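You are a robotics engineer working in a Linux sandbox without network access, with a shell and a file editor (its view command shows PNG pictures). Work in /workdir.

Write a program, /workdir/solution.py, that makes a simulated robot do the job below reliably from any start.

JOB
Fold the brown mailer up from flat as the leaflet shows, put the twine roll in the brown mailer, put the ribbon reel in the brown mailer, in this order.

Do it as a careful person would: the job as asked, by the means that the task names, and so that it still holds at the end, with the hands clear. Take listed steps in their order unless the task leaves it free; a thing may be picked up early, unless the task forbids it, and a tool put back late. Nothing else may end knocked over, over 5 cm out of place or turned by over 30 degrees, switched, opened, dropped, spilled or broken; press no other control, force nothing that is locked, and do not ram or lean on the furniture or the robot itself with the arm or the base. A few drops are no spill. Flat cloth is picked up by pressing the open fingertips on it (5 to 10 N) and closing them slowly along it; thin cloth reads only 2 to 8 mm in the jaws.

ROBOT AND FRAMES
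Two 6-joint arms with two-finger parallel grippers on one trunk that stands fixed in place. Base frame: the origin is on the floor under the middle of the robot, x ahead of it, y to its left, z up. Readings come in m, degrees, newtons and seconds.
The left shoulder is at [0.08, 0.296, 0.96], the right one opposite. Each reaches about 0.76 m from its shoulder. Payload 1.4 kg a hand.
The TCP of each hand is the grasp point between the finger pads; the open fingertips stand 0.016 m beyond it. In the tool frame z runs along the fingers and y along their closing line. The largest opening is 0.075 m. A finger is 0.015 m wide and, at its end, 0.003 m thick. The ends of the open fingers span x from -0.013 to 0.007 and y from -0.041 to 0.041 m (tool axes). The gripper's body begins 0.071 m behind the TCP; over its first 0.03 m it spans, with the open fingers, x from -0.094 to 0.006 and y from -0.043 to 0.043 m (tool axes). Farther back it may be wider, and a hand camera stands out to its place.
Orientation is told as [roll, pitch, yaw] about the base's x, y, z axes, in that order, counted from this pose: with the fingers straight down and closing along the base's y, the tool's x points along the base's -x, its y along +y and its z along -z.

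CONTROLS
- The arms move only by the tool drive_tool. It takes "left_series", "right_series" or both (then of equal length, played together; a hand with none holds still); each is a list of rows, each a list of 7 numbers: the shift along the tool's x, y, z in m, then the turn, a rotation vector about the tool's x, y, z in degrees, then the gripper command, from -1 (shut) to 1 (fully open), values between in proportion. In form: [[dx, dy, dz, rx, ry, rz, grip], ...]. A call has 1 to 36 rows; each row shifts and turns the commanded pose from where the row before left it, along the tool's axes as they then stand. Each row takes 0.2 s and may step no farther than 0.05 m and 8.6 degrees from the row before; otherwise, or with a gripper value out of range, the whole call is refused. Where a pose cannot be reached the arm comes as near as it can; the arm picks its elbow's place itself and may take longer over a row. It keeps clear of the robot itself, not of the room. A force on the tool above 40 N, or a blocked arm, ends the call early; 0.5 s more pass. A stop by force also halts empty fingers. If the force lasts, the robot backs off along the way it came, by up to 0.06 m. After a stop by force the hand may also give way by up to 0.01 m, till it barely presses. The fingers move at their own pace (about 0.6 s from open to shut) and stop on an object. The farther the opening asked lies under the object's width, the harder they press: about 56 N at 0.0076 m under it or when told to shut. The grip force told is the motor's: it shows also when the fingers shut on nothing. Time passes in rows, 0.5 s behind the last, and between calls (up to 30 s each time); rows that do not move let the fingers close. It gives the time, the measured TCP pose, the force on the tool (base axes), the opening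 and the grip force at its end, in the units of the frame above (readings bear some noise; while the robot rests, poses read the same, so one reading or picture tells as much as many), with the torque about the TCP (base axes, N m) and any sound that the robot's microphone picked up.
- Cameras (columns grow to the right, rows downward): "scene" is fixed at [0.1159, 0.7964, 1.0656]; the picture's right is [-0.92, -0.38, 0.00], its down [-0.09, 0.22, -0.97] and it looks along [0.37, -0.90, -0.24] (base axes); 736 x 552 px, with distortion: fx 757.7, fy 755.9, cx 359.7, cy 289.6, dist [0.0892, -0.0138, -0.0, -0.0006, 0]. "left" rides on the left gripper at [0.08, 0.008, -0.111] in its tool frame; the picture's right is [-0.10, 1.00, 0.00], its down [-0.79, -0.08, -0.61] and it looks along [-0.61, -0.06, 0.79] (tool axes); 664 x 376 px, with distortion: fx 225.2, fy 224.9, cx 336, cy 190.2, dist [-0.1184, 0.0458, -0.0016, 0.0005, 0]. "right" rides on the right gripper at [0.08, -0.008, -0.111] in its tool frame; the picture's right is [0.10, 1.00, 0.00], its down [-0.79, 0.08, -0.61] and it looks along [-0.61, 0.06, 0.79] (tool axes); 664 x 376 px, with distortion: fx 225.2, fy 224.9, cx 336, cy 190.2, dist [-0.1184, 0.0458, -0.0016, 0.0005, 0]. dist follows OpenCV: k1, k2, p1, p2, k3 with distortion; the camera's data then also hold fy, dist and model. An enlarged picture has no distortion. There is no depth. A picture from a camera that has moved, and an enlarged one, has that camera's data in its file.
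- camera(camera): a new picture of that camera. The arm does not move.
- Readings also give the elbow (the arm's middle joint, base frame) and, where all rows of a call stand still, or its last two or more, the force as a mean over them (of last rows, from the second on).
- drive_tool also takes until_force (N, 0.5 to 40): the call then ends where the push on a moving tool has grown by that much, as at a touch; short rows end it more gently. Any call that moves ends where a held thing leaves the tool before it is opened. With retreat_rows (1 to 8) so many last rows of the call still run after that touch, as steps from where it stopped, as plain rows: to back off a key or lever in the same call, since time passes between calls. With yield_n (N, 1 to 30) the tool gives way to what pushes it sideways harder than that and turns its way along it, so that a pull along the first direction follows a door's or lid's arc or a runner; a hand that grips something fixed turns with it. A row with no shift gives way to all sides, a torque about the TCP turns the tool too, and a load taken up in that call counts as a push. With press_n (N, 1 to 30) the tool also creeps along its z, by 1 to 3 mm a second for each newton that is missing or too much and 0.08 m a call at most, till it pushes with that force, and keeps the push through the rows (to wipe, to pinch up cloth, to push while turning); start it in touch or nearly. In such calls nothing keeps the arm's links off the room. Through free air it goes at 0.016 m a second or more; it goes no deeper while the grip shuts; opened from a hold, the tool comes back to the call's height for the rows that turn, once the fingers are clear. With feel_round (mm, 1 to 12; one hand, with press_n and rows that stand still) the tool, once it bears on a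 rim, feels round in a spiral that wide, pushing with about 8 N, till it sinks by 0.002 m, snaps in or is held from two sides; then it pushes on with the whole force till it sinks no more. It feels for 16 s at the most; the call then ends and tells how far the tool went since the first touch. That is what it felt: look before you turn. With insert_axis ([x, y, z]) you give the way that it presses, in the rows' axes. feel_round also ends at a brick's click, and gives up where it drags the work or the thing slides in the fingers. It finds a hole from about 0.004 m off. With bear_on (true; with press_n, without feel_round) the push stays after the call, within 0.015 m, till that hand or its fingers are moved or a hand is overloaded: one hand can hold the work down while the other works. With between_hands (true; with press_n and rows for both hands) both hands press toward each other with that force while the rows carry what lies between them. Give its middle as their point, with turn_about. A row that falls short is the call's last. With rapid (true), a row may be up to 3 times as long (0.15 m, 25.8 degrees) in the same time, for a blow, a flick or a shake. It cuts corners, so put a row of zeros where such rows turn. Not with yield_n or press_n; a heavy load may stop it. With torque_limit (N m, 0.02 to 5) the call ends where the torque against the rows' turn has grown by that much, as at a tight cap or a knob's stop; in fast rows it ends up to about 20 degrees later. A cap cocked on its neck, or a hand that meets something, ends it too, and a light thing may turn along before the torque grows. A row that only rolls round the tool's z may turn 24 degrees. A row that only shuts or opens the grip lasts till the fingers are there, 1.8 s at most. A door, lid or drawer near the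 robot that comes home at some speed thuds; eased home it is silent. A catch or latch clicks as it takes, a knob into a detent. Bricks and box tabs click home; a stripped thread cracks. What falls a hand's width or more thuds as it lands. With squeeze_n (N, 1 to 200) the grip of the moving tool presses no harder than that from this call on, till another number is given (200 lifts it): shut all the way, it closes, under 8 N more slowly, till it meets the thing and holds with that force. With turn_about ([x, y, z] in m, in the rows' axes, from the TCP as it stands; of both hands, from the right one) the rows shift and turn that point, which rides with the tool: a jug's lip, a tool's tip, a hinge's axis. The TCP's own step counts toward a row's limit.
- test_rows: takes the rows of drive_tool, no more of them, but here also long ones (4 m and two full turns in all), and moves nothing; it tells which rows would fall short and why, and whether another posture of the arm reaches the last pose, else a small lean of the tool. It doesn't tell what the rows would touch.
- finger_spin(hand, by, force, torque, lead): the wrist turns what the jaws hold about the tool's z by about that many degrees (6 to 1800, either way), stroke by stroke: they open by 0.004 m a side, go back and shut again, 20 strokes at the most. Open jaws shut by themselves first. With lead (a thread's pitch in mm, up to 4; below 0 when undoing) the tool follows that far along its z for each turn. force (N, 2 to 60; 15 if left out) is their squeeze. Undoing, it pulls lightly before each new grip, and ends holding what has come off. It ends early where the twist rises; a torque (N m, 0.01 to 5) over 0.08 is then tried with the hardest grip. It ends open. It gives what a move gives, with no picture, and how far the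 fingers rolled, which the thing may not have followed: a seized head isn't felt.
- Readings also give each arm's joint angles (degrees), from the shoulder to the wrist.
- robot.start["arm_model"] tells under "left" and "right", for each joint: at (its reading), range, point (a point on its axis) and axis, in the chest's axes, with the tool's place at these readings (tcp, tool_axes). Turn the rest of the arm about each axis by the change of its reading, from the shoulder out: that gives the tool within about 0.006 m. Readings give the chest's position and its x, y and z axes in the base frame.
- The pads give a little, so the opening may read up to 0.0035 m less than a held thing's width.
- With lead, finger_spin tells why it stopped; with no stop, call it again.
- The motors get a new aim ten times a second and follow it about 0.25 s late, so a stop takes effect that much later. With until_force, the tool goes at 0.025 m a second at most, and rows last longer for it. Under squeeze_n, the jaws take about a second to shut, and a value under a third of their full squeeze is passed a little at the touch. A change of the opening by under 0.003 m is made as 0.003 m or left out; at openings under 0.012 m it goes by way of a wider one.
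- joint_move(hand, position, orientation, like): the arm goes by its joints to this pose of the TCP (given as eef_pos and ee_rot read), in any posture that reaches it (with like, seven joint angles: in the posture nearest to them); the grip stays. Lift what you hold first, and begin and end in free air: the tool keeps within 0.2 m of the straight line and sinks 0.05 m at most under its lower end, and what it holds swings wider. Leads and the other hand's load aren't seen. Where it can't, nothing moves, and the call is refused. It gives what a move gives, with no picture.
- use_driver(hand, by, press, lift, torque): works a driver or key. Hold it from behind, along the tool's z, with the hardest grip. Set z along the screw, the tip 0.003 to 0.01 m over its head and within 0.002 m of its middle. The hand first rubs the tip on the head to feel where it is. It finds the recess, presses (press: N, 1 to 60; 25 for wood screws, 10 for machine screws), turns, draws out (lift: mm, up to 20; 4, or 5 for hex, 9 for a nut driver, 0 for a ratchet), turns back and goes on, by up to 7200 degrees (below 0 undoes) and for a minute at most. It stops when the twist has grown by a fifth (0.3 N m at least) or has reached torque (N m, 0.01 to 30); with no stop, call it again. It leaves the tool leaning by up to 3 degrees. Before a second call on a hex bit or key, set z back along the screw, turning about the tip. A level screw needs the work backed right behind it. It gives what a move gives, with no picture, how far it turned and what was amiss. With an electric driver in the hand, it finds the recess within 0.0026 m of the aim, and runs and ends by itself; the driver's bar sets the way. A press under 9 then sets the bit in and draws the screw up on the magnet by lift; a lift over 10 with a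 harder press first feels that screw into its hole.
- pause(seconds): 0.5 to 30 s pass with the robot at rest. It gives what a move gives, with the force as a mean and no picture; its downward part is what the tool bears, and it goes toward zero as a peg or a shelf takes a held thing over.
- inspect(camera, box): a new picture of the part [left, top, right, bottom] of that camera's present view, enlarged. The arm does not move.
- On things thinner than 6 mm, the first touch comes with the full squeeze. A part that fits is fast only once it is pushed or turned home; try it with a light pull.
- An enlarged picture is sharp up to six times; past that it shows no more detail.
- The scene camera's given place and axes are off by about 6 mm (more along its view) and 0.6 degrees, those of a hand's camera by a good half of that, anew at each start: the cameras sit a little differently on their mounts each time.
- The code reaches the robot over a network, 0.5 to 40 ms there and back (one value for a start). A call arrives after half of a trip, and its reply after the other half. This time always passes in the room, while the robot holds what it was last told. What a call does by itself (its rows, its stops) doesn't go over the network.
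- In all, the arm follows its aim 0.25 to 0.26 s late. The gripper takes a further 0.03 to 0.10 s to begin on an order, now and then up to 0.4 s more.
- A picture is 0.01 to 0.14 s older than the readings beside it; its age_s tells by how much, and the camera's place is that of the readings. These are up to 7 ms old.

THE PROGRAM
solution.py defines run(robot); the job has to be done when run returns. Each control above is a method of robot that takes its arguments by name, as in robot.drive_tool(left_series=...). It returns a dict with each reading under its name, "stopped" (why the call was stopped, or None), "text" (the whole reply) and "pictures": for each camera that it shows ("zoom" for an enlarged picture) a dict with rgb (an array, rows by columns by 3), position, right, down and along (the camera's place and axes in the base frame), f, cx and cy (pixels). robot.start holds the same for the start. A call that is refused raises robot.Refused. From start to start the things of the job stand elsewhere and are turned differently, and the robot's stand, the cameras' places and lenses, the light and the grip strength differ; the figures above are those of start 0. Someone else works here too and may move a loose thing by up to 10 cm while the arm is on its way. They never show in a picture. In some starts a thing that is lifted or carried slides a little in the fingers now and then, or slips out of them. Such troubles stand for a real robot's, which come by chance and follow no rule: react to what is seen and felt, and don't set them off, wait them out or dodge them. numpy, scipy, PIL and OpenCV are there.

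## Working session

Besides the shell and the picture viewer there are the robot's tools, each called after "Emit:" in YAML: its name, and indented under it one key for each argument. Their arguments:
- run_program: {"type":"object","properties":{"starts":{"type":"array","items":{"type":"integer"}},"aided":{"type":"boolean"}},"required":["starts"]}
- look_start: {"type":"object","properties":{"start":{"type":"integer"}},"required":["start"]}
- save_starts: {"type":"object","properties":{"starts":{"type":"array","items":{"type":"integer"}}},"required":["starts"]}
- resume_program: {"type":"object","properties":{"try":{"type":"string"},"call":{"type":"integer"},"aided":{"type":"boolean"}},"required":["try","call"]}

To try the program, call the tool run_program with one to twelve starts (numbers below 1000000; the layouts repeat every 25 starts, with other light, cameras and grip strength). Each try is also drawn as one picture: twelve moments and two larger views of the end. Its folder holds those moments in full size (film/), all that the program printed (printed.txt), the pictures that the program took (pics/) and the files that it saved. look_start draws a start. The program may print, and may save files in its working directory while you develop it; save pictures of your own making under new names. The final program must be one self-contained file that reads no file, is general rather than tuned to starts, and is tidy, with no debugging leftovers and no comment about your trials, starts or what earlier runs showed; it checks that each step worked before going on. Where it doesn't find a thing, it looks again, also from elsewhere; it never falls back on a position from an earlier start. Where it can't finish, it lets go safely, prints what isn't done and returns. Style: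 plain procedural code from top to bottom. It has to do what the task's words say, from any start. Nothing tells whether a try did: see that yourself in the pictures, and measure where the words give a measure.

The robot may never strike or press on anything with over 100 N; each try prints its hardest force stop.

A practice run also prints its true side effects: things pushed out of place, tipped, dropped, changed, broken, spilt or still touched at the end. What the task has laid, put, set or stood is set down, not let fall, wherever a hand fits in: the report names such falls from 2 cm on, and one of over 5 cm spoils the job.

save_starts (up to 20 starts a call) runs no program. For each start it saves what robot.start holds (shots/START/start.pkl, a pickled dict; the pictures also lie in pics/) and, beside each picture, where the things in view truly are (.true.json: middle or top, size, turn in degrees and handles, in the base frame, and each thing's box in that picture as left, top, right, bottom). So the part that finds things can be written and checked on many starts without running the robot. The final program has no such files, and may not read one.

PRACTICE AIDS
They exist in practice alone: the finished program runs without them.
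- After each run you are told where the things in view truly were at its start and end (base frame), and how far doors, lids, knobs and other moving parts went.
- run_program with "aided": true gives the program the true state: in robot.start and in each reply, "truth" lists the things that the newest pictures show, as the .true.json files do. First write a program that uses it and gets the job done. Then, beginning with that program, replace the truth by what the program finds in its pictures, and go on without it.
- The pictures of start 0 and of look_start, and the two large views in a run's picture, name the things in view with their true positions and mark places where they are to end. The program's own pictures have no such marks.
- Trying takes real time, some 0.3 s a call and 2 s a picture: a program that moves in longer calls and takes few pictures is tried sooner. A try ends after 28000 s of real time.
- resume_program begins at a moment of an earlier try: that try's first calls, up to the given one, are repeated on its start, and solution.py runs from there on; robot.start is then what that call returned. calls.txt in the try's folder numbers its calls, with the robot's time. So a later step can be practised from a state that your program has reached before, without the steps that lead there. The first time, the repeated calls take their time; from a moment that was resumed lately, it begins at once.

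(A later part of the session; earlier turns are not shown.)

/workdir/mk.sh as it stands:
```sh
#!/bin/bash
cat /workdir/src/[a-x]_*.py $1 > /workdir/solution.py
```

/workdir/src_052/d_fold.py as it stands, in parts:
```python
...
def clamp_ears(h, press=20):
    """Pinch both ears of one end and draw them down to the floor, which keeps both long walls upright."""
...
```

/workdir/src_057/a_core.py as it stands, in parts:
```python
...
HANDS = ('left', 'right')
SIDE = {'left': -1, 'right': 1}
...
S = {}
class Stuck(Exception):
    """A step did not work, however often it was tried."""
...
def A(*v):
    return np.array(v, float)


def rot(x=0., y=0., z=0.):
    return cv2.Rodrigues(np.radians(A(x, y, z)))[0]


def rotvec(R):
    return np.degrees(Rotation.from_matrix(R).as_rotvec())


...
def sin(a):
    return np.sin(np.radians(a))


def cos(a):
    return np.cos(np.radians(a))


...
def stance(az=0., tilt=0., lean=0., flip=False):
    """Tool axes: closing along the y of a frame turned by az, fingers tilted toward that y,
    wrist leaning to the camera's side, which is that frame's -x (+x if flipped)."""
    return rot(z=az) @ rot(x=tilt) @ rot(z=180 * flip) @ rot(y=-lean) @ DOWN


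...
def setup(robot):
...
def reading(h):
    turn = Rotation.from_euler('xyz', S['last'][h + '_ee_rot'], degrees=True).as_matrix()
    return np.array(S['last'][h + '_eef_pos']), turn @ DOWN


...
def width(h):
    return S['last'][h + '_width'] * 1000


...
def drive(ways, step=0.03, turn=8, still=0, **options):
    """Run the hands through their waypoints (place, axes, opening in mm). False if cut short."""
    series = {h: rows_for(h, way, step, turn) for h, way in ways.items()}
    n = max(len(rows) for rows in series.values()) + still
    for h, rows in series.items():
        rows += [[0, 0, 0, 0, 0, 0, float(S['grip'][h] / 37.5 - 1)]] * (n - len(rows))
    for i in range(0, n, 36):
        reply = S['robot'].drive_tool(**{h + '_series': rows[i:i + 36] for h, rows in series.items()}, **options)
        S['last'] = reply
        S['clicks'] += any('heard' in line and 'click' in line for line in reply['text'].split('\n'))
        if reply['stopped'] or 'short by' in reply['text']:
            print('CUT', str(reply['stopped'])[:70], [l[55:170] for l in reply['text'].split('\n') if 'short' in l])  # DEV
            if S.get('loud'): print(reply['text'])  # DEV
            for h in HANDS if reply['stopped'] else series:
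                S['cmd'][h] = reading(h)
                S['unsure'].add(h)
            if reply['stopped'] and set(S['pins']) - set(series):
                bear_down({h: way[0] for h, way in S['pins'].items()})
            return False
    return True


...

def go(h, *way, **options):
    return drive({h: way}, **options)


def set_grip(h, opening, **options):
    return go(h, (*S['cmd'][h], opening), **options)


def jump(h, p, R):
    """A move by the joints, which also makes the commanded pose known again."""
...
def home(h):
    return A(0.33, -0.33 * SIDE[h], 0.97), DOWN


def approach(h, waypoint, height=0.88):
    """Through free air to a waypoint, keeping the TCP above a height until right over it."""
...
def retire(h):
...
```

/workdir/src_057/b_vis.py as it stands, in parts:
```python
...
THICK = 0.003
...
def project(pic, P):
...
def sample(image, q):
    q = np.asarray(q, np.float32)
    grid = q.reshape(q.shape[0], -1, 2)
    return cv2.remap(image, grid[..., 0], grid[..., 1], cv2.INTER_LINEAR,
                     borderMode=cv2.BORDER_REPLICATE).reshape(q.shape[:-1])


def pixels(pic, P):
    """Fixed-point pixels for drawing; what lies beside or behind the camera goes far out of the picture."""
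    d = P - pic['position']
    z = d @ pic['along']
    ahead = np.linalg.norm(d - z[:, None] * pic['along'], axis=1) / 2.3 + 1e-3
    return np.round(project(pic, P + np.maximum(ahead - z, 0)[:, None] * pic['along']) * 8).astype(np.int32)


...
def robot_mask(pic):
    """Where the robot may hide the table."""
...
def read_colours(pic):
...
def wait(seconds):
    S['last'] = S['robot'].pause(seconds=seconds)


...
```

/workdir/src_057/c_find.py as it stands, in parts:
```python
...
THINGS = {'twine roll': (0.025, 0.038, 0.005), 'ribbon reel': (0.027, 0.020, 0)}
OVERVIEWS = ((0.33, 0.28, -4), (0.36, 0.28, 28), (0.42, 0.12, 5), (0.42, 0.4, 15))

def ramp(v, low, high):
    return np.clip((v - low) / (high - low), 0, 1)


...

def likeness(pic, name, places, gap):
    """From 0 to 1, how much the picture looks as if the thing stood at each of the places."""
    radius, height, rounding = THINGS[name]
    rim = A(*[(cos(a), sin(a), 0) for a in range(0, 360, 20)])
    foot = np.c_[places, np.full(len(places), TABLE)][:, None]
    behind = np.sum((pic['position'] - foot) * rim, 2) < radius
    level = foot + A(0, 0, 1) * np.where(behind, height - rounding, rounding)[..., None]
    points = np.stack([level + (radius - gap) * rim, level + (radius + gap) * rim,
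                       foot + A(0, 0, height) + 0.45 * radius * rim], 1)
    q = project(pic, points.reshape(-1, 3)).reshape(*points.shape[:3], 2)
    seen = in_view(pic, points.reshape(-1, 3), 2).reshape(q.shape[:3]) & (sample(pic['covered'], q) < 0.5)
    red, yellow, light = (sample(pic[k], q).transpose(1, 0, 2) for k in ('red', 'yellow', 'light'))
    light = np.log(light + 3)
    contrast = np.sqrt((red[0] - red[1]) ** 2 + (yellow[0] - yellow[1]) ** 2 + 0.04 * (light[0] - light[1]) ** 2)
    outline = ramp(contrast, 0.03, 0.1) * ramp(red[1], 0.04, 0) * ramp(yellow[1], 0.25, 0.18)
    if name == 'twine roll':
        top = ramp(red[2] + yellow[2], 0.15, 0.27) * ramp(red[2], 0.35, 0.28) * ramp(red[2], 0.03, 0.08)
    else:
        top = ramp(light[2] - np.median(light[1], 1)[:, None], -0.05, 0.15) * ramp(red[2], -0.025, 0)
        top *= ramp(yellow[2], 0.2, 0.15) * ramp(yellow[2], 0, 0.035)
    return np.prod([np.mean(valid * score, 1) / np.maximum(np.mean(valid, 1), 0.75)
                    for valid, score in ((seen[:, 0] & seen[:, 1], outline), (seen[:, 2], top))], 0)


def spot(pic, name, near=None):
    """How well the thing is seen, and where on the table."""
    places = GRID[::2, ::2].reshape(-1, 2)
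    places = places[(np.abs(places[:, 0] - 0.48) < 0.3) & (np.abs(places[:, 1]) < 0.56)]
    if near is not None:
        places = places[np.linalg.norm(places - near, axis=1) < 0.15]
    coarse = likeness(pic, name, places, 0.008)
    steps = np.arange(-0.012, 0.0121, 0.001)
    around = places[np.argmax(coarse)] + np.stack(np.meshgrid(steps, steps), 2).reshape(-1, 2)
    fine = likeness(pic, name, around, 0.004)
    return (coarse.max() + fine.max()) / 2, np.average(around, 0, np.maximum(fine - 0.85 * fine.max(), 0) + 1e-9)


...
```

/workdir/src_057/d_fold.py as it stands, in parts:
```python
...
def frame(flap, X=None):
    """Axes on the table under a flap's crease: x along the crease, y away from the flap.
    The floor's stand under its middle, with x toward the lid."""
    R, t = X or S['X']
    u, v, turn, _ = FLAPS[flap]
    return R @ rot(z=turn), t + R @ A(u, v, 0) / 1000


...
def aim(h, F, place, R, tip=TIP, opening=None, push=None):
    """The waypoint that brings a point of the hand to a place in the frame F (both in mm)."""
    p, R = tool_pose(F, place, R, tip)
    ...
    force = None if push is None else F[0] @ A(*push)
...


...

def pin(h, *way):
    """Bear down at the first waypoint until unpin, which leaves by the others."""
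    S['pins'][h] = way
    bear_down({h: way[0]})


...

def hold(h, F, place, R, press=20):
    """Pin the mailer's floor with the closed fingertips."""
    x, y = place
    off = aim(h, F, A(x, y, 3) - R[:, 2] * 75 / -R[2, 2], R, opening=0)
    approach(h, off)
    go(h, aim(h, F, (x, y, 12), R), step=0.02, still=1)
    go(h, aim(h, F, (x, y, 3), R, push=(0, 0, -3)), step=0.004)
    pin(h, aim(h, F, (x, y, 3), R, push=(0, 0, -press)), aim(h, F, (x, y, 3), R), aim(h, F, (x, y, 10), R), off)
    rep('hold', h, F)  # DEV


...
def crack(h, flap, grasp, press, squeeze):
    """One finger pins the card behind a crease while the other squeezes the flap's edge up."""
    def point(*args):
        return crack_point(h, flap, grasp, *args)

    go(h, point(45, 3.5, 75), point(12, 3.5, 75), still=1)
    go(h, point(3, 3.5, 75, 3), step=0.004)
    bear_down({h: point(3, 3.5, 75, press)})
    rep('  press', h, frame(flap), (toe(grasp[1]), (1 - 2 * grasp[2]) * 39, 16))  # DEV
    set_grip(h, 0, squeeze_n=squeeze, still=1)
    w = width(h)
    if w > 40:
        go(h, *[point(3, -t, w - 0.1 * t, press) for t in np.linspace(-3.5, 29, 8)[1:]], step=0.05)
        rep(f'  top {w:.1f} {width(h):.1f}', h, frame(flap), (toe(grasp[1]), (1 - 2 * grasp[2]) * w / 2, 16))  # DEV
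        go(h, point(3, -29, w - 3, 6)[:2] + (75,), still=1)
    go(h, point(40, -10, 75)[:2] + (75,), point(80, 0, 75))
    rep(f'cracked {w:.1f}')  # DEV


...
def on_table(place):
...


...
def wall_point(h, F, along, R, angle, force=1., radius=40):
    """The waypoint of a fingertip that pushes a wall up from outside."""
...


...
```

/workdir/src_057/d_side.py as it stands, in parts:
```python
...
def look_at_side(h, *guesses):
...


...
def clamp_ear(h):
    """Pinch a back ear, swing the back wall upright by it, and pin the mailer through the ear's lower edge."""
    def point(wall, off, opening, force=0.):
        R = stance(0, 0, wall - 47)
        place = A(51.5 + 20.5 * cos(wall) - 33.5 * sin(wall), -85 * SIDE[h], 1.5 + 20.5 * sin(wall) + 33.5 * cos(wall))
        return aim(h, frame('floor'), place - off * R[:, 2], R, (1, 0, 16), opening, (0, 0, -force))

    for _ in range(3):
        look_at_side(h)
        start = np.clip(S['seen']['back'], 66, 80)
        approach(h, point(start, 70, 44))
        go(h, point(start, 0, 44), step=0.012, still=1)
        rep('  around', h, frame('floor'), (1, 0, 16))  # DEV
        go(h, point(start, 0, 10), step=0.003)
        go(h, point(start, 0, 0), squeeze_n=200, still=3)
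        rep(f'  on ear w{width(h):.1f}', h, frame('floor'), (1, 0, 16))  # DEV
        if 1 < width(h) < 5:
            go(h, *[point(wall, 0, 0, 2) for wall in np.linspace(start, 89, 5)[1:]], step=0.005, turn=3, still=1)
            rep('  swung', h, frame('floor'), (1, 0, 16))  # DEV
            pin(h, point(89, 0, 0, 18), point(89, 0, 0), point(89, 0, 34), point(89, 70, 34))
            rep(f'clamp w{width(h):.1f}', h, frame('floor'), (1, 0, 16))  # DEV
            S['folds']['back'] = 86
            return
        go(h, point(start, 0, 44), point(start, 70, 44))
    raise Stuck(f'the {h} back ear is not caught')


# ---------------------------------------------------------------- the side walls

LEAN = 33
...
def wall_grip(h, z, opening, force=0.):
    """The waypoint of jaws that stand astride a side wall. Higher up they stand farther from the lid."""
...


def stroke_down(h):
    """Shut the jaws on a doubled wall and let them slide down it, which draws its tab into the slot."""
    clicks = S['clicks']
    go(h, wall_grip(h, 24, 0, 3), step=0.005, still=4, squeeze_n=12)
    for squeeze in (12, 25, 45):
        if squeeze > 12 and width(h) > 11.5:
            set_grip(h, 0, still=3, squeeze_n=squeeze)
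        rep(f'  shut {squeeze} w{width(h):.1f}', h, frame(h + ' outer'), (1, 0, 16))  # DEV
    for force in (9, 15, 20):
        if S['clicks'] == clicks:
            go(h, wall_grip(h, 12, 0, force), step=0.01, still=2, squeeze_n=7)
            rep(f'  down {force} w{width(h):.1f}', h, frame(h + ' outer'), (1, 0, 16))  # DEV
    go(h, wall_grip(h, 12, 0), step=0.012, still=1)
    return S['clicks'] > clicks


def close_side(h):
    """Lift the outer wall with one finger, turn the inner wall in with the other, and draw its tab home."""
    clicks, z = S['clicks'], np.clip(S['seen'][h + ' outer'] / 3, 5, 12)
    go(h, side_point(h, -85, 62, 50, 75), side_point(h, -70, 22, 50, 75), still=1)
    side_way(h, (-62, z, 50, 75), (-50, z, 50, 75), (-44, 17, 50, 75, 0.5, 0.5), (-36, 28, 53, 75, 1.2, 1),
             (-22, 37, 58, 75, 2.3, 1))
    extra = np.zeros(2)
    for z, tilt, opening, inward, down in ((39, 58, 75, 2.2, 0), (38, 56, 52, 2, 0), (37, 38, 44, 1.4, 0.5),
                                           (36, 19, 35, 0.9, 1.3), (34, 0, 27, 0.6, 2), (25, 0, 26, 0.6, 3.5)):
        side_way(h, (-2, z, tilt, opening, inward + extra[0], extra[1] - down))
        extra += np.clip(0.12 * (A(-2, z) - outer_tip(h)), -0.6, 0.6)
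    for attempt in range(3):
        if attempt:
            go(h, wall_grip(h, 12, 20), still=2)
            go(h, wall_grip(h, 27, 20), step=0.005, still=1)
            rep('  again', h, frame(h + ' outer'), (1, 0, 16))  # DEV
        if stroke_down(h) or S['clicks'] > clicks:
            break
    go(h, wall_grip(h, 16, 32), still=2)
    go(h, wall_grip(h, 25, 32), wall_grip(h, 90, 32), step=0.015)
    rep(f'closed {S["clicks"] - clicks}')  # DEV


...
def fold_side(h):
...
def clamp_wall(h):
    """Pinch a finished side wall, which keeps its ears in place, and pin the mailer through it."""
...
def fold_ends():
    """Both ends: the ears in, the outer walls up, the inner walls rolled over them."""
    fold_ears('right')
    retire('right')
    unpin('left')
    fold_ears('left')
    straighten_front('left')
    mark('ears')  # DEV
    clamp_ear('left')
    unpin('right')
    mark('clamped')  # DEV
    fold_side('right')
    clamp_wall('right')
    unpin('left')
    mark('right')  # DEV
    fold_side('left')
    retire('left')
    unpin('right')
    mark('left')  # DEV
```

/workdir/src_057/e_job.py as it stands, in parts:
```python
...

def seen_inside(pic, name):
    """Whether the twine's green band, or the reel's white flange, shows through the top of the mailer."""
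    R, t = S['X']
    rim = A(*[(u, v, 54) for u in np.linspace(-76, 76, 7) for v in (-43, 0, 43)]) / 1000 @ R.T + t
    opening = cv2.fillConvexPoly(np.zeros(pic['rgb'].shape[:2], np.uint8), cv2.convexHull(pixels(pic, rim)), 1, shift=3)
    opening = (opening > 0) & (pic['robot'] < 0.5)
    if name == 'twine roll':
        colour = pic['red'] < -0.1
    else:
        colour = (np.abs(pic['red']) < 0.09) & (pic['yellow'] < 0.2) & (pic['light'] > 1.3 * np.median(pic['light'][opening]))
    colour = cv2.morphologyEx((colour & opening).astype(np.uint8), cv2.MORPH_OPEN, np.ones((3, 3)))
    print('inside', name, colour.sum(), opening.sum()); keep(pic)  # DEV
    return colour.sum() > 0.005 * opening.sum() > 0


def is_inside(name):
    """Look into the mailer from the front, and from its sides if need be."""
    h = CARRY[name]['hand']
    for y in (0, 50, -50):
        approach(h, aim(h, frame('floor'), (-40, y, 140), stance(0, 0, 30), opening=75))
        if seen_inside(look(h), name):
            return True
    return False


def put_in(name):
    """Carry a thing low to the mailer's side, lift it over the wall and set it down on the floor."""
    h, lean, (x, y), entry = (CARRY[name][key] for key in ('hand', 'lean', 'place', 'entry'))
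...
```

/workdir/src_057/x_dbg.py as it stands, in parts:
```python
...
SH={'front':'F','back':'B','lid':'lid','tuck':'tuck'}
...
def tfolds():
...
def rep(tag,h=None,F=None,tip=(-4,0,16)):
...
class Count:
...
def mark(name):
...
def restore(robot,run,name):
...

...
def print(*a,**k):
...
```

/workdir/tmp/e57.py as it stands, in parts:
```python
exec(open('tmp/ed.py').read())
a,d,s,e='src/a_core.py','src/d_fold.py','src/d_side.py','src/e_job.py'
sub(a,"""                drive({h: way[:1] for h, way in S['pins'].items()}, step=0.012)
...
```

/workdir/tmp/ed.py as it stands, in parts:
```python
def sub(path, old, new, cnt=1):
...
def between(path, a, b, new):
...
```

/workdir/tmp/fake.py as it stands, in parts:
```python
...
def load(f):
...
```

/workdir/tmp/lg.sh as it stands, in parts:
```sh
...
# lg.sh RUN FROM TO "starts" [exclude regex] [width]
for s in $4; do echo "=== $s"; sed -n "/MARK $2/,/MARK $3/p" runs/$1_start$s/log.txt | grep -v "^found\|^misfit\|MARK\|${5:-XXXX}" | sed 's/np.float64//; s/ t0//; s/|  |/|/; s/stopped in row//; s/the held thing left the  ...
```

```bash
cd /workdir; grep -c "blocked" runs/057_start*/log.txt; grep -h -B1 -A1 "blocked" runs/057_start*/log.txt | cut -c1-110 | head -60
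cat > tmp/e_blk.py <<'E'

def run(robot):
    setup(robot); S['robot']=Count(robot)
    for h in HANDS: jump(h,*home(h))
    h='left'; m=[t for t in robot.start['truth'] if t['name']=='brown mailer'][0]
    F=on_table((0.46,0.07))
    for lean,stages,force,still in ((42,2,18,1),(42,2,18,6),(42,3,18,6),(42,4,22,6),(42,1,12,3),(42,1,10,3),(42,1,8,3),(33,1,14,3),(15,1,20,3)):
        R=stance(0,0,lean)
        approach(h,aim(h,F,(0,0,40),R,opening=0),0.8)
        go(h,aim(h,F,(0,0,0),R,push=(0,0,-2)),step=0.005,still=2)
        p0=S['cmd'][h][0]; r0=reading(h)[0]; out=[]
        for k in range(1,stages+1):
            w=aim(h,F,(0,0,0),R,push=(0,0,-(2+(force-2)*k/stages)))
            before=reading(h)[0]; c=S['cmd'][h][0]
            reply=None
            ok=go(h,w,step=0.012,still=still if k==stages else 0)
            out.append(f"step{np.linalg.norm(w[0]-c)*1000:.0f} err{np.linalg.norm(w[0]-reading(h)[0])*1000:.0f} moved{np.linalg.norm(reading(h)[0]-before)*1000:.0f} f{np.round(S['last'][h+'_ft_force']).astype(int).tolist()} {'ok' if ok else 'CUT'}")
            if not ok:
                out.append(S['last']['text'][:420].replace('\n',' / ')); break
        builtins.print(lean,stages,force,still,out)
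        go(h,aim(h,F,(0,0,0),R),step=0.02); go(h,aim(h,F,(0,0,40),R))
E
./mk.sh tmp/e_blk.py
```

```text
runs/057_start0/log.txt:1
runs/057_start11/log.txt:0
runs/057_start12/log.txt:1
runs/057_start18/log.txt:0
runs/057_start19/log.txt:0
runs/057_start2/log.txt:0
runs/057_start21/log.txt:3
runs/057_start3/log.txt:3
runs/057_start4/log.txt:0
runs/057_start7/log.txt:0
runs/057_start8/log.txt:0
runs/057_start9/log.txt:0
  down 15 w13.7 |  |   r:[0,10,21] f[1,0,15]
CUT stopped in row 5 (right hand): the arm was blocked; the commanded pose []
  down 20 w9.8 | lbe94 rt70 ri110 | M[-6,-3,0] y-4 t0  r:[-1,10,4] f[0,1,0]
--
   |  |   r:[-4,-11,4] f[-2,-2,14]
CUT stopped in row 27 (right hand): the arm was blocked (hand on something []
  slid |  | M[-117,-37,0] y-44 t0  l:[0,14,7] f[2,0,0]
--
  SEE1 right [524, -149] 113 d[-1,2,-2] y0.2 192 0.99 
CUT stopped in row 5 (left hand): the arm was blocked (hand on something o []
  pressed |  |   l:[8,-7,12] f[2,-1,-1]
   |  |   r:[-1,0,3] f[2,0,-1]
CUT stopped in row 15 (left hand): the arm was blocked (hand on something  []
CUT stopped in row 21 (left hand): the arm was blocked (hand on something  ["n: row 20 (row 20: the arm would 
  slid |  | M[74,15,0] y26 t0  l:[91,0,11] f[1,-1,-1]
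--
   |  |   r:[-4,-9,3] f[0,-2,12]
CUT stopped in row 4 (right hand): the arm was blocked (hand on something  []
  slid |  | M[18,-20,-1] y-64 t0  l:[10,-4,2] f[-4,5,11]
--
  swung | B82 |   l:[18,84,23] f[1,0,3]
CUT stopped in row 6 (left hand): the arm was blocked; the commanded pose  []
CUT stopped in row 8 (left hand): the arm was blocked; the commanded pose  []
clamp w2.0 | F72 lbe83 | M[7,17,2] y7 t2  l:[23,84,27] f[-1,-1,1]
```

Emit:
run_program:
  starts: [3]
  aided: true

```text
start 3: the program ran to its end; ended at 93 s after 55 calls; force stops 0; side effects: none; picture: runs/058_start3/film.png
truly, at the start (base frame, m): brown mailer middle [0.489, -0.023, 0.741], turned -95.0 degrees; twine roll middle [0.485, 0.248, 0.759], turned -127.0 degrees; brown mailer inside top [0.493, -0.024, 0.743], turned -95.0 degrees; ribbon reel middle [0.378, -0.278, 0.75], turned 155.0 degrees; wooden tray middle [0.515, 0.495, 0.754], turned -90.0 degrees; brown mailer right inner wall middle [0.473, -0.197, 0.741], turned to -0.0 degrees (shut 90.0, open 0.0); brown mailer left inner wall middle [0.505, 0.15, 0.741], turned to -0.0 degrees (shut 90.0, open 0.0)
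truly, at the end (base frame, m): brown mailer middle [0.516, -0.038, 0.742], turned -98.0 degrees; twine roll middle [0.485, 0.248, 0.759], turned -127.0 degrees; brown mailer inside top [0.519, -0.039, 0.743], turned -98.0 degrees; ribbon reel middle [0.378, -0.278, 0.75], turned 155.0 degrees; brown mailer left front ear middle [0.455, 0.079, 0.741], turned to -0.0 degrees (shut 90.0, open 0.0); brown mailer left outer wall middle [0.532, 0.076, 0.742], turned to 0.1 degrees (shut 90.0, open 0.0); brown mailer left wall top middle [0.536, 0.105, 0.742], turned to 0.1 degrees (shut 90.0, open 0.0); brown mailer front wall middle [0.439, -0.027, 0.741], turned to 0.0 degrees (shut 90.0, open 0.0); brown mailer left inner wall middle [0.54, 0.134, 0.742], turned to -0.0 degrees (shut 90.0, open 0.0); brown mailer left back ear middle [0.607, 0.057, 0.742], turned to 0.1 degrees (shut 90.0, open 0.0); brown mailer back wall middle [0.593, -0.049, 0.742], turned to -0.0 degrees (shut 90.0, open 0.0); brown mailer right front ear middle [0.424, -0.133, 0.742], turned to 0.0 degrees (shut 90.0, open 0.0); brown mailer right outer wall middle [0.499, -0.152, 0.742], turned to 0.0 degrees (shut 90.0, open 0.0); brown mailer left lid wing middle [0.683, 0.035, 0.742], turned to 0.0 degrees (shut 90.0, open 0.0); brown mailer lid middle [0.668, -0.06, 0.742], turned to 0.0 degrees (shut 90.0, open 0.0); brown mailer right wall top middle [0.495, -0.181, 0.742], turned to 0.0 degrees (shut 90.0, open 0.0)
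truly, parts that move: brown mailer right inner wall turns from 90 (shut) to 0 (open) degrees: -0 at the start, -0 to -0 on the way, -0 at the end; brown mailer left inner wall turns from 90 (shut) to 0 (open) degrees: -0 at the start, -0 to -0 on the way, -0 at the end; brown mailer left front ear turns from 90 (shut) to 0 (open) degrees: -0 at the start, -0.1 to 0.1 on the way, -0 at the end; brown mailer left wall top turns from 90 (shut) to 0 (open) degrees: -0 at the start, -0 to 0.1 on the way, 0.1 at the end; brown mailer left outer wall turns from 90 (shut) to 0 (open) degrees: -0 at the start, -0 to 0.1 on the way, 0.1 at the end; brown mailer left back ear turns from 90 (shut) to 0 (open) degrees: 0 at the start, 0 to 0.1 on the way, 0.1 at the end; brown mailer front wall turns from 90 (shut) to 0 (open) degrees: 0 at the start, 0 to 0.1 on the way, 0 at the end; brown mailer right wall top turns from 90 (shut) to 0 (open) degrees: -0 at the start, -0 to -0 on the way, 0 at the end
42 2 18 1 ['step54 err73 moved3 f[-6, 3, 16] ok', 'step52 err121 moved4 f[-3, 1, 22] ok']
42 2 18 6 ['step54 err72 moved2 f[-2, 1, 15] ok', 'step52 err119 moved5 f[-2, 0, 22] ok']
42 3 18 6 ['step36 err53 moved2 f[-5, 0, 18] ok', 'step35 err86 moved2 f[-4, 1, 21] ok', 'step35 err117 moved3 f[-6, 1, 24] ok']
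42 4 22 6 ['step34 err51 moved2 f[-5, 1, 16] ok', 'step33 err82 moved2 f[-5, 3, 20] ok', 'step33 err111 moved3 f[-2, 0, 21] ok', 'step32 err135 moved7 f[-4, 0, 28] ok']
42 1 12 3 ['step67 err83 moved3 f[-3, 2, 18] ok']
42 1 10 3 ['step54 err70 moved3 f[-5, 1, 17] ok']
42 1 8 3 ['step40 err58 moved2 f[-4, 1, 15] ok']
33 1 14 3 ['step71 err82 moved4 f[-2, 1, 18] ok']
15 1 20 3 ['step74 err81 moved4 f[0, -1, 21] ok']
```

```bash
cd /workdir; cat > tmp/e58.py <<'E'
exec(open('tmp/ed.py').read())
a='src/a_core.py'
sub(a,"""            print('CUT', str(reply['stopped'])[:70], [l[55:170] for l in reply['text'].split('\\n') if 'short' in l])  # DEV
""","""            print('CUT', str(reply['stopped'])[:70], [l[55:170] for l in reply['text'].split('\\n') if 'short' in l])  # DEV
            if 'blocked' in str(reply['stopped']): open('blocked.txt', 'a').write(f"{[(h, S['cmd'][h][0], len(series.get(h, ''))) for h in HANDS]}\\n{reply['text']}\\n\\n")  # DEV
""")
between(a,"            if reply['stopped'] and set(S['pins'])","def go(h,",'''            for h in [h for h in S['pins'] if reply['stopped'] and h not in series]:
                pin(h, *S['pins'].pop(h))
            return False
    return True


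def partway(start, end, share):
    (p0, R0), (p1, R1, opening) = start[:2], end
    return p0 + share * (p1 - p0), R0 @ rot(*share * rotvec(R0.T @ R1)), opening


def bear_down(h, goal):
    """Go to a waypoint far beyond what the hand touches. In one call the robot would take itself for blocked."""
    return (go(h, partway(S['cmd'][h], goal, 1 / 3), step=0.015) and go(h, partway(S['cmd'][h], goal, 1 / 2), step=0.015)
            and go(h, goal, step=0.015, still=1))


def pin(h, pressed, touching, *way_off):
    """Bear down on the mailer until unpin. A stop lets go of it; then the hand bears down anew."""
    for share in (1, 0.8, 0.6):
        if bear_down(h, partway(touching, pressed, share)):
            break
        go(h, touching, step=0.012)
    S['pins'][h] = pressed, touching, *way_off


def unpin(h):
    way = S['pins'].pop(h)
    go(h, *way[1:-1], step=0.012, still=1)
    go(h, way[-1], step=0.02)
    rep('unpin')  # DEV
    retire(h)


''')
d='src/d_fold.py'
between(d,"def pin(h, *way):","def hold(h,","")
sub(d,"bear_down({h: point(3, 3.5, 75, press)})","bear_down(h, point(3, 3.5, 75, press))")
sub('src/b_vis.py',"    q = np.asarray(q, np.float32)\n","    q = np.clip(q, -1e4, 1e4).astype(np.float32)\n")
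s='src/d_side.py'
sub(s,'''"""Pinch a back ear, swing the back wall upright by it, and pin the mailer through the ear's lower edge."""''','''"""Pinch a back ear, swing the back wall upright by it, and pin the mailer through the ear's lower edge."""''')
sub(s,"np.linspace(start, 89, 5)","np.linspace(start, 90, 5)")
sub(s,"pin(h, point(89, 0, 0, 18), point(89, 0, 0), point(89, 0, 34), point(89, 70, 34))","pin(h, point(90, 0, 0, 14), point(90, 0, 0), point(90, 0, 34), point(90, 70, 34))")
sub(s,"""# ---------------------------------------------------------------- the side walls
""",'''def clamp_ears(h):
    """While the back wall is held upright, pinch both ears of one end lightly and slide down them, which draws the
    front wall upright too. Then pin the mailer through them. Ears of a leaning wall stand too high for the tabs."""
    R = stance(0, 0, 42)

    def point(x, z, opening, force=0., off=0):
        return aim(h, frame('floor'), A(x, -84 * SIDE[h], z) - off * R[:, 2], R, (1, 0, 16), opening, (0, 0, -force))

    for _ in range(3):
        look_at_side(h)
        approach(h, point(8, 13, 40, off=80))
        go(h, point(8, 13, 40), step=0.012, still=1)
        fine('  around', h, frame('floor'), (1, 0, 16))  # DEV
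        go(h, point(8, 13, 10), step=0.003)
        go(h, point(8, 13, 0), squeeze_n=6, still=3)
        fine(f'  on ears w{width(h):.1f}', h, frame('floor'), (1, 0, 16))  # DEV
        for x, z, force in ((9, 7, 3), (11, 4, 6), (11, 3, 10)):
            if 1 < width(h) < 5:
                go(h, point(x, z, 0, force), step=0.008, still=1)
                fine(f'  ears {z} w{width(h):.1f}', h, frame('floor'), (1, 0, 16))  # DEV
        set_grip(h, 0, squeeze_n=200, still=2)
        if 1 < width(h) < 5:
            pin(h, point(11, 3, 0, 17), point(11, 4, 0), point(11, 6, 34), point(11, 6, 34, off=90))
            fine(f'clamp ears w{width(h):.1f}', h, frame('floor'), (1, 0, 16))  # DEV
            S['folds'].update(front=89, back=89)
            return
        go(h, point(8, 13, 40), point(8, 13, 40, off=80), step=0.012)
    raise Stuck(f'the {h} ears are not caught')


# ---------------------------------------------------------------- the side walls
''')
between(s,"def stroke_down(h):","def close_side(h):",'''def shut_wall(h):
    """Squeeze a doubled wall shut, and tell how wide it is then. Its tab drags on the floor, so the jaws let up
    now and then."""
    for _ in range(6):
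        for squeeze in (12, 25, 45):
            go(h, wall_grip(h, 22, 0), step=0.005, still=3, squeeze_n=squeeze)
            fine(f'  shut {squeeze} w{width(h):.1f}', h, frame(h + ' outer'), (1, 0, 16))  # DEV
            if width(h) < 11.5:
                return width(h)
        set_grip(h, width(h) + 6, still=2)
        fine(f'  let up w{width(h):.1f}')  # DEV
    return 9


def stroke_down(h, opening):
    """Close a doubled wall just far enough for its tab to stand over the slot, and let the jaws slide down it."""
    clicks = S['clicks']
    set_grip(h, 18, still=2)
    fine(f'  opened w{width(h):.1f}')  # DEV
    go(h, wall_grip(h, 32, 18), step=0.005, still=1)
    fine('  up', h, frame(h + ' outer'), (1, 0, 16))  # DEV
    set_grip(h, opening, squeeze_n=200, still=3)
    fine(f'  gap {opening:.1f} w{width(h):.1f}')  # DEV
    go(h, wall_grip(h, 10, opening, 4), step=0.007, still=1)
    fine(f'  slid w{width(h):.1f}', h, frame(h + ' outer'), (1, 0, 16))  # DEV
    return S['clicks'] > clicks


''')
between(s,"    for attempt in range(3):\n        if attempt:","    go(h, wall_grip(h, 16, 32), still=2)",'''    shut = shut_wall(h)
    for gap in (0.7, 0.1, 1.3, -0.5):
        if S['clicks'] == clicks:
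            stroke_down(h, shut + gap)
''')
between(s,"    clamp_ear('left')\n",None,'''    clamp_ear('left')
    unpin('right')
    clamp_ears('right')
    unpin('left')
    mark('clamped')  # DEV
    fold_side('left')
    clamp_wall('left')
    unpin('right')
    mark('left')  # DEV
    fold_side('right')
    retire('right')
    unpin('left')
    mark('right')  # DEV
''')
e='src/e_job.py'
between(e,"def seen_inside(pic, name):","def is_inside(name):",'''def seen_inside(pic, name):
    """Whether the thing shows through the top of the mailer: the reel by its white flange, the twine roll by its
    green label or by its bright top with the reddish core."""
    R, t = S['X']
    rim = A(*[(u, v, 54) for u in np.linspace(-76, 76, 7) for v in (-43, 0, 43)]) / 1000 @ R.T + t
    opening = cv2.fillConvexPoly(np.zeros(pic['rgb'].shape[:2], np.uint8), cv2.convexHull(pixels(pic, rim)), 1, shift=3)
    opening = (opening > 0) & (pic['robot'] < 0.5)
    keep(pic)  # DEV
    if name == 'twine roll':
        radius, height, _ = THINGS[name]
        tops = A(*[(u, v, 1000 * (height + THICK)) for u in range(-56, 57, 2) for v in range(-28, 29, 2)]) / 1000 @ R.T + t
        rings = tops[:, None] + radius * A(0.12, 0.5, 0.75, 1.2)[:, None, None, None] * RING
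        q = project(pic, rings.reshape(-1, 3)).reshape(*rings.shape[:3], 2)
        red, light = sample(pic['red'], q), np.log(sample(pic['light'], q) + 3)
        core, edge = ramp(red[0].mean(1)[:, None] - red[1], 0.01, 0.04), ramp(light[2] - light[3], 0.03, 0.15)
        print('inside top', np.max(core.mean(1) * edge.mean(1)).round(2))  # DEV
        if np.max(core.mean(1) * edge.mean(1)) > 0.75:
            return True
        colour = pic['red'] < -0.1
    else:
        colour = (np.abs(pic['red']) < 0.09) & (pic['yellow'] < 0.2) & (pic['light'] > 1.3 * np.median(pic['light'][opening]))
    colour = cv2.morphologyEx((colour & opening).astype(np.uint8), cv2.MORPH_OPEN, np.ones((3, 3)))
    print('inside', name, colour.sum(), opening.sum())  # DEV
    return colour.sum() > 0.005 * opening.sum() > 0


''')
c='src/c_find.py'
sub(c,"OVERVIEWS = (","RING = A(*[(cos(a), sin(a), 0) for a in range(0, 360, 20)])\nOVERVIEWS = (")
sub(c,"    rim = A(*[(cos(a), sin(a), 0) for a in range(0, 360, 20)])\n","")
s_=open(c).read(); i=s_.index('def likeness'); j=s_.index('def spot'); s_=s_[:i]+s_[i:j].replace('* rim','* RING')+s_[j:]; open(c,'w').write(s_)
open('src/x_dbg.py','a').write('''def fine(tag,h=None,F=None,tip=(-4,0,16)):
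    f=tfolds(); P=S.setdefault('fine',{}); S.setdefault('shown',{}).update(f)
    ch={k:v for k,v in f.items() if abs(v-P.get(k,0))>0.55 and k not in ('lid','tuck') and not k.endswith('wing')}; P.update(ch)
    rep(tag+' '+' '.join(f'{SH[k]}{v:.1f}' for k,v in ch.items()),h,F,tip)
''')
E
python3 tmp/e58.py && cat > tmp/e_r58.py <<'E'

def run(robot):
    setup(robot); restore(robot,'057_start21','ears')
    try:
        clamp_ear('left')
        unpin('right')
        mark('one')
        clamp_ears('right')
        unpin('left')
        fine('both')
        mark('clamped')
        fold_side('left')
        clamp_wall('left')
        unpin('right')
        mark('left')
        fold_side('right')
        retire('right')
        unpin('left')
        fine('end')
    except Stuck as e: print('Stopped',e)
E
python3 - <<'E'
import os; os.chdir('/workdir')
exec(open('tmp/L.py').read())
keep=lambda p:None
for s,n in ((19,32),(18,32),(8,34),(0,32),(0,33)):
    pic,X,f,st=pickle.load(open(f'runs/057_start{s}/v{n:03d}.pkl','rb')); S.update(st); read_colours(pic); pic['robot']=robot_mask(pic)
    print(s,n,[seen_inside(pic,k) for k in THINGS])
E
./mk.sh; timeout 500 python3 tmp/fake.py "[21]" 2>&1 | tail -5; ./mk.sh tmp/e_r58.py; grep "MARK ears" runs/057_start21/log.txt
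```

```text
inside top 1.0
inside ribbon reel 0 11036
19 32 [True, np.False_]
inside top 1.0
inside ribbon reel 0 11292
18 32 [True, np.False_]
inside top 1.0
inside ribbon reel 0 9112
8 34 [True, np.False_]
inside top 0.08
inside twine roll 0 10329
inside ribbon reel 0 10329
0 32 [np.False_, np.False_]
inside top 1.0
inside ribbon reel 0 9226
0 33 [True, np.False_]
#21 [0.521, -0.139] 114.0 [ 0.27  0.72 -0.41  0.34] t 878 calls 515 cpu 11 
   BAD left -1 [41.0, 34.0, 141.0, -10.0, 97.0, 42.0] [0.27, 0.11, 0.7] ['pushed']
== MARK ears call 480 t 784.0
```

Emit:
resume_program:
  try: "057_start21"
  call: 480
  aided: true

```text
start 21: the program ran to its end; ended at 1087 s after 212 calls; force stops 1, the hardest at 40 N; side effects: none; picture: runs/059_start21/film.png
truly, at the start (base frame, m): brown mailer middle [0.521, -0.139, 0.741], turned 114.0 degrees; twine roll middle [0.442, 0.263, 0.759], turned -50.0 degrees; brown mailer inside top [0.517, -0.141, 0.743], turned 114.0 degrees; ribbon reel middle [0.344, -0.349, 0.75], turned 116.0 degrees; brown mailer right inner wall middle [0.451, 0.02, 0.741], turned to -0.0 degrees (shut 90.0, open 0.0); brown mailer right wall top middle [0.463, -0.007, 0.741], turned to -0.0 degrees (shut 90.0, open 0.0); brown mailer right back ear middle [0.408, -0.072, 0.741], turned to 0.0 degrees (shut 90.0, open 0.0); brown mailer tuck flap middle [0.313, -0.231, 0.741], turned to -0.0 degrees (shut 90.0, open 0.0); brown mailer right outer wall middle [0.475, -0.034, 0.741], turned to -0.0 degrees (shut 90.0, open 0.0); brown mailer right lid wing middle [0.34, -0.114, 0.741], turned to 0.0 degrees (shut 90.0, open 0.0); brown mailer lid middle [0.379, -0.202, 0.741], turned to -0.0 degrees (shut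 90.0, open 0.0); brown mailer left lid wing middle [0.417, -0.29, 0.741], turned to 0.0 degrees (shut 90.0, open 0.0); brown mailer back wall middle [0.449, -0.171, 0.741], turned to -0.0 degrees (shut 90.0, open 0.0); brown mailer right front ear middle [0.548, -0.01, 0.741], turned to -0.0 degrees (shut 90.0, open 0.0); brown mailer left back ear middle [0.494, -0.268, 0.741], turned to 0.0 degrees (shut 90.0, open 0.0); brown mailer left outer wall middle [0.567, -0.245, 0.741], turned to -0.0 degrees (shut 90.0, open 0.0)
truly, at the end (base frame, m): brown mailer middle [0.43, -0.01, 0.742], turned -87.0 degrees; twine roll middle [0.58, 0.266, 0.759], turned -50.0 degrees; brown mailer inside top [0.434, -0.009, 0.743], turned -87.0 degrees; ribbon reel middle [0.587, -0.317, 0.75], turned 117.0 degrees; brown mailer right lid wing middle [0.491, -0.103, 0.845], turned to 0.3 degrees (shut 90.0, open 0.0); wooden tray middle [0.465, 0.495, 0.754], turned -90.0 degrees; brown mailer right wall top middle [0.435, -0.095, 0.794], turned to 95.0 degrees (shut 90.0, open 0.0); brown mailer left lid wing middle [0.481, 0.089, 0.845], turned to 0.1 degrees (shut 90.0, open 0.0); brown mailer right front ear middle [0.404, -0.096, 0.767], turned to 89.4 degrees (shut 90.0, open 0.0); brown mailer left wall top middle [0.426, 0.076, 0.795], turned to 74.9 degrees (shut 90.0, open 0.0); brown mailer right outer wall middle [0.435, -0.098, 0.768], turned to 89.5 degrees (shut 90.0, open 0.0); brown mailer right inner wall middle [0.434, -0.091, 0.768], turned to 84.2 degrees (shut 90.0, open 0.0); brown mailer left front ear middle [0.396, 0.074, 0.767], turned to 89.4 degrees (shut 90.0, open 0.0); brown mailer left outer wall middle [0.426, 0.079, 0.768], turned to 89.7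 degrees (shut 90.0, open 0.0); brown mailer right back ear middle [0.465, -0.093, 0.768], turned to 89.4 degrees (shut 90.0, open 0.0); brown mailer left inner wall middle [0.426, 0.072, 0.771], turned to 104.1 degrees (shut 90.0, open 0.0)
truly, parts that move: brown mailer right inner wall turns from 90 (shut) to 0 (open) degrees: -0 at the start, -0.1 to 112.1 on the way, 84.2 at the end; brown mailer right wall top turns from 90 (shut) to 0 (open) degrees: -0 at the start, -0 to 95.1 on the way, 95 at the end; brown mailer right back ear turns from 90 (shut) to 0 (open) degrees: 0 at the start, 0 to 151.3 on the way, 89.4 at the end; brown mailer tuck flap turns from 90 (shut) to 0 (open) degrees: -0 at the start, -0 to 23.3 on the way, 15.9 at the end; brown mailer right outer wall turns from 90 (shut) to 0 (open) degrees: -0 at the start, -0.3 to 90.5 on the way, 89.5 at the end; brown mailer right lid wing turns from 90 (shut) to 0 (open) degrees: 0 at the start, 0 to 0.5 on the way, 0.3 at the end; brown mailer lid turns from 90 (shut) to 0 (open) degrees: -0 at the start, -10.4 to 11.4 on the way, -0.2 at the end; brown mailer left lid wing turns from 90 (shut) to 0 (open) degrees: 0 at the start, 0 to 0.3 on the way, 0.1 at the end
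```

```bash
cd /workdir; cat runs/059_start21/log.txt | grep -v "roll \|deep\|lifted" | sed 's/np.float64//; s/ t0//; s/|  |/|/; s/stopped in row//; s/the held thing left the tool.*/HELD/; s/  */ /g' | cut -c1-130
```

```text
 SEE26 left [428, -16] -89 d[-2,-1,-2] y0.1 227 0.97 F84/81 tuck25 B63 lid-5 ri16 li16
 around | l:[28,87,35] f[-2,1,0]
 on ear w2.2 | lbe89 | l:[30,85,34] f[2,-1,0]
 swung | B86 | l:[18,85,22] f[0,-1,3]
clamp w2.2 | l:[15,87,19] f[-2,0,14]
unpin | M[2,1,0] y-0 
== MARK one call 500 t 814.0
 SEE27 right [429, -21] -88 d[3,-1,-1] y0.6 240 0.99 F85/81 tuck20 B89 lid-4 ri16 li16
 around F80.9 lfe94.9 lbe88.3 lt0.8 li15.6 rfe95.3 rbe87.0 ri15.8 | M[-3,1,0] y-1 r:[5,-83,14] f[-1,0,0]
 on ears w2.8 B87.0 rfe91.6 rbe91.6 | M[-3,1,0] y0 r:[7,-83,14] f[-1,0,1]
 ears 7 w2.8 | M[-2,2,-1] y0 r:[7,-83,12] f[-5,-3,6]
 ears 4 w2.8 rfe90.9 rbe90.7 | r:[7,-84,8] f[-3,-2,9]
 ears 3 w2.8 | r:[6,-84,5] f[-1,-1,12]
clamp ears w2.2 | r:[4,-86,3] f[-1,0,19]
unpin | lbe84 | M[-3,2,-1] y0 
both lbe83.6 | 
== MARK clamped call 521 t 842.4
 SEE28 left [430, -16] -88 d[-2,-1,-3] y0.1 246 0.97 F93/81 tuck23 B89 lid-3 ri16 li17
 (-101, (6.119975988487408)) w36 [-103. 6.] | M[2,1,-1] y-0 
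 (-96, 24) w36 [-98. 23.] | lo6 lt3 li21 | 
 (-76, 32) w30 [-80. 29.] | lo11 lt5 li25 | 
 clamped w2.8 d3.7 | lo24 lt14 li4 | M[3,1,-1] y-0 l:[6,-46,19] f[1,-2,1]
top | lt55 li13 | M[2,1,-1] y-0 l:[15,-51,98] f[0,0,-3]
 SEE29 left [431, -16] -88 d[-1,0,-3] y0.4 250 0.97 F94/81 tuck23 B88 lid-3 ri16 li13 lo12 lt55
 (-62, (5.0)) w75 [-65. 5.] | lo12 | 
 (-50, (5.0)) w75 [-53. 5.] | 
 (-44, 17) w75 [-47. 13.] | lo19 | 
 (-36, 28) w75 [-41. 23.] | lo31 | 
 (-22, 37) w75 [-23. 38.] | lbe86 lo60 | 
 (-2, 39) w75 [-2. 42.] | lbe89 lo88 | 
 (-2, 38) w57 [-3. 38.] | 
 (-2, 37) w46 [-2. 34.] | lt65 li18 | 
 (-2, 36) w36 [-1. 36.] | lfe93 lt80 li28 | 
 (-2, 34) w26 [ 0. 38.] | lo90 lt83 li54 | 
 (-2, 25) w26 [-0. 28.] | li68 | 
 shut 12 w16.0 lfe90.2 lbe89.4 lo89.3 lt79.4 li88.0 | l:[4,7,25] f[-1,1,2]
 shut 25 w9.2 lfe89.6 lo89.9 lt69.1 li111.2 | l:[4,4,25] f[4,2,5]
 opened w18.2 lo89.0 lt71.3 li98.7 | 
 up lt70.7 li90.9 | l:[5,7,32] f[-2,3,-2]
CUT 4 (left hand): HELD
 gap 9.9 w10.6 lt70.0 li105.2 | M[2,2,0] y-0 
 slid w10.9 lfe90.5 lo90.0 lt69.4 li106.0 | M[2,2,-1] y-0 l:[3,7,26] f[2,-3,11]
 opened w17.9 lfe89.3 lo89.2 lt72.3 li100.5 | 
 up lt71.3 li93.3 | M[2,2,0] y-0 l:[14,8,27] f[-1,2,-2]
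 gap 9.3 w9.5 lfe90.4 lo90.1 lt69.0 li109.6 | 
CUT 4 (left hand): HELD
 slid w9.2 F81.5 lfe89.5 lt70.5 ro0.8 | M[2,3,0] y-0 t1 l:[13,4,27] f[1,1,1]
 opened w18.5 lo89.2 lt68.6 li102.4 | 
 up lt69.3 li96.1 | M[2,3,0] y-0 l:[13,7,27] f[-1,1,-1]
 gap 10.5 w10.6 lo89.8 li108.9 | 
 slid w10.9 | l:[16,4,6] f[1,0,3]
 opened w17.9 | 
 up | l:[16,3,25] f[-4,3,-2]
CUT 3 (left hand): HELD
CUT 3 (left hand): HELD
 gap 8.7 w8.4 lt69.9 li110.2 | M[2,6,1] y-0 t1 
 slid w8.4 | M[3,5,0] y-1 l:[13,4,23] f[3,0,15]
closed 0 | M[2,4,0] y-0 
 SEE30 left [435, -16] -88 d[-2,0,-3] y-0.0 206 0.96 F94/82 tuck23 B88 lid-3 ri16 li95 lo90 lt85/70
 on top | li108 | M[3,0,-1] y0 l:[11,19,52] f[0,-1,4]
 seat 8 | l:[11,17,50] f[2,0,9]
 seat 16 | l:[13,15,48] f[0,0,16]
seated | M[3,0,0] y0 
clamp wall w8.4 | li111 | M[3,0,-1] y0 l:[6,3,14] f[1,-2,19]
unpin | M[3,0,0] y0 
== MARK left call 617 t 979.0
 SEE31 right [434, -21] -88 d[2,-1,-1] y0.1 242 1.0 F93/82 tuck20 B91/87 lid-7 ri17 li95/110 lo92 lt85/70
 (-101, (4.943983358310558)) w36 [-102. 7.] | M[-2,1,0] y-0 
 (-96, 24) w36 [-97. 24.] | ro4 rt2 ri20 | 
 (-76, 32) w32 [-81. 30.] | ro7 rt6 ri27 | 
 clamped w3.1 d4.0 | ro29 rt11 ri4 | M[-3,1,0] y-0 r:[-9,-42,27] f[1,-1,1]
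top | rt54 ri14 | M[-3,1,0] y-1 r:[-17,-49,99] f[0,0,-2]
 SEE32 right [435, -21] -88 d[3,0,-1] y0.7 228 0.99 F94/82 tuck19 B88 lid-3 ri16 li95/108 lo93/90 lt85/72 ro11 rt52
 (-62, (5.0)) w75 [-63. 6.] | ro11 | M[-3,0,0] y-1 
 (-50, (5.0)) w75 [-51. 5.] | 
 (-44, 17) w75 [-46. 15.] | ro16 | 
 (-36, 28) w75 [-39. 25.] | ro27 | M[-3,0,1] y0 t1 
 (-22, 37) w75 [-24. 38.] | li107 ro50 | 
 (-2, 39) w75 [-2. 41.] | ro86 | 
 (-2, 38) w57 [-2. 36.] | 
 (-2, 37) w46 [-1. 35.] | ro89 rt69 ri20 | M[-3,0,0] y0 
 (-2, 36) w34 [ 0. 36.] | ro90 rt84 ri33 | M[-3,0,-1] y0 
 (-2, 34) w27 [ 1. 38.] | F83 rt90 ri47 | 
 (-2, 25) w26 [-1. 26.] | rfe90 rt91 ri61 | 
 shut 12 w19.6 F83.9 lt72.9 li107.3 rfe89.6 rbe90.1 ro89.5 rt89.7 ri72.4 | r:[-6,8,25] f[-2,1,1]
 shut 25 w13.7 rfe90.2 ro90.5 rt71.9 ri99.0 | r:[-7,8,25] f[-6,-6,3]
 shut 45 w8.4 rfe89.5 rbe89.5 rt67.9 ri112.1 | M[-3,1,-1] y0 r:[-6,5,25] f[0,1,2]
 opened w18.5 ro89.0 rt71.3 ri99.0 | M[-3,1,0] y0 
 up rt74.9 ri90.9 | r:[-7,7,31] f[0,2,-2]
 gap 9.1 w13.2 rt69.9 ri103.0 | 
CUT 7 (right hand): the force on the tool passed its limit []
 slid w9.2 F86.5 ro89.6 rt80.7 ri99.7 | M[-4,2,0] y0 r:[-13,6,7] f[-1,-1,0]
closed 1 | M[-4,2,0] y0 t1 
 SEE33 right [437, -19] -88 d[3,0,-1] y0.2 208 0.99 F94/87 tuck19 B88 lid-2 ri95 li95/106 lo93/90 lt85/74 ro90 rt85/80
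 on top | M[-3,0,-1] y-0 r:[-11,19,54] f[0,0,2]
 seat 8 | rt82 ri97 | r:[-11,18,52] f[0,1,9]
 seat 16 | rt95 ri84 | r:[-12,18,47] f[-1,1,16]
seated | M[-3,0,0] y-0 
unpin | lt75 li104 | M[-3,-1,0] y-0 
end lt74.9 li104.1 rt95.0 ri84.2 | 
```

```bash
cd /workdir
cat > tmp/e_o1.py <<'E'

def overfold(h, flap, along, R, start):
    F = frame(flap)
    go(h, *[wall_point(h, F, along, R, a) for a in (*np.arange(start, 135, 15), 140)],
       wall_point(h, F, along, R, 142, 1.5), step=0.008)
    fine('  over', h, F)
    base = wall_point(h, F, along, R, 142, 1.5)
    normal = A(0, sin(142), cos(142)); place = A(along, -40 * cos(142), 1.5 + 40 * sin(142)) - 3 * normal
    for f in (12, 17, 22, 27):
        go(h, aim(h, F, place, R, push=f * A(0, 0.4, -0.92)), step=0.012, still=3)
        fine(f'  force {f} F={tfolds().get("front")}', h, F)
    wait(25); fine(f'  waited F={tfolds().get("front")}', h, F)
    go(h, base, step=0.012)
    go(h, *[wall_point(h, F, along, R, a, max(0, (a - 90) / 60)) for a in range(135, 60, -10)], step=0.008)
    go(h, aim(h, F, (along, -70, 60), R))
    fine(f'raised F={tfolds().get("front")}', h, F)
    wait(10); fine(f'later F={tfolds().get("front")}', h, F)
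    raise Stuck('test')
E
./mk.sh tmp/e_o1.py; grep "MARK station" runs/057_start*/log.txt
```

```text
runs/057_start0/log.txt:== MARK station call 155 t 210.6
runs/057_start11/log.txt:== MARK station call 194 t 252.8
runs/057_start12/log.txt:== MARK station call 210 t 292.7
runs/057_start18/log.txt:== MARK station call 157 t 209.2
runs/057_start19/log.txt:== MARK station call 180 t 234.2
runs/057_start2/log.txt:== MARK station call 171 t 227.0
runs/057_start21/log.txt:== MARK station call 194 t 260.4
runs/057_start3/log.txt:== MARK station call 228 t 311.9
runs/057_start4/log.txt:== MARK station call 256 t 345.4
runs/057_start7/log.txt:== MARK station call 223 t 305.6
runs/057_start8/log.txt:== MARK station call 180 t 234.5
runs/057_start9/log.txt:== MARK station call 157 t 206.6
```

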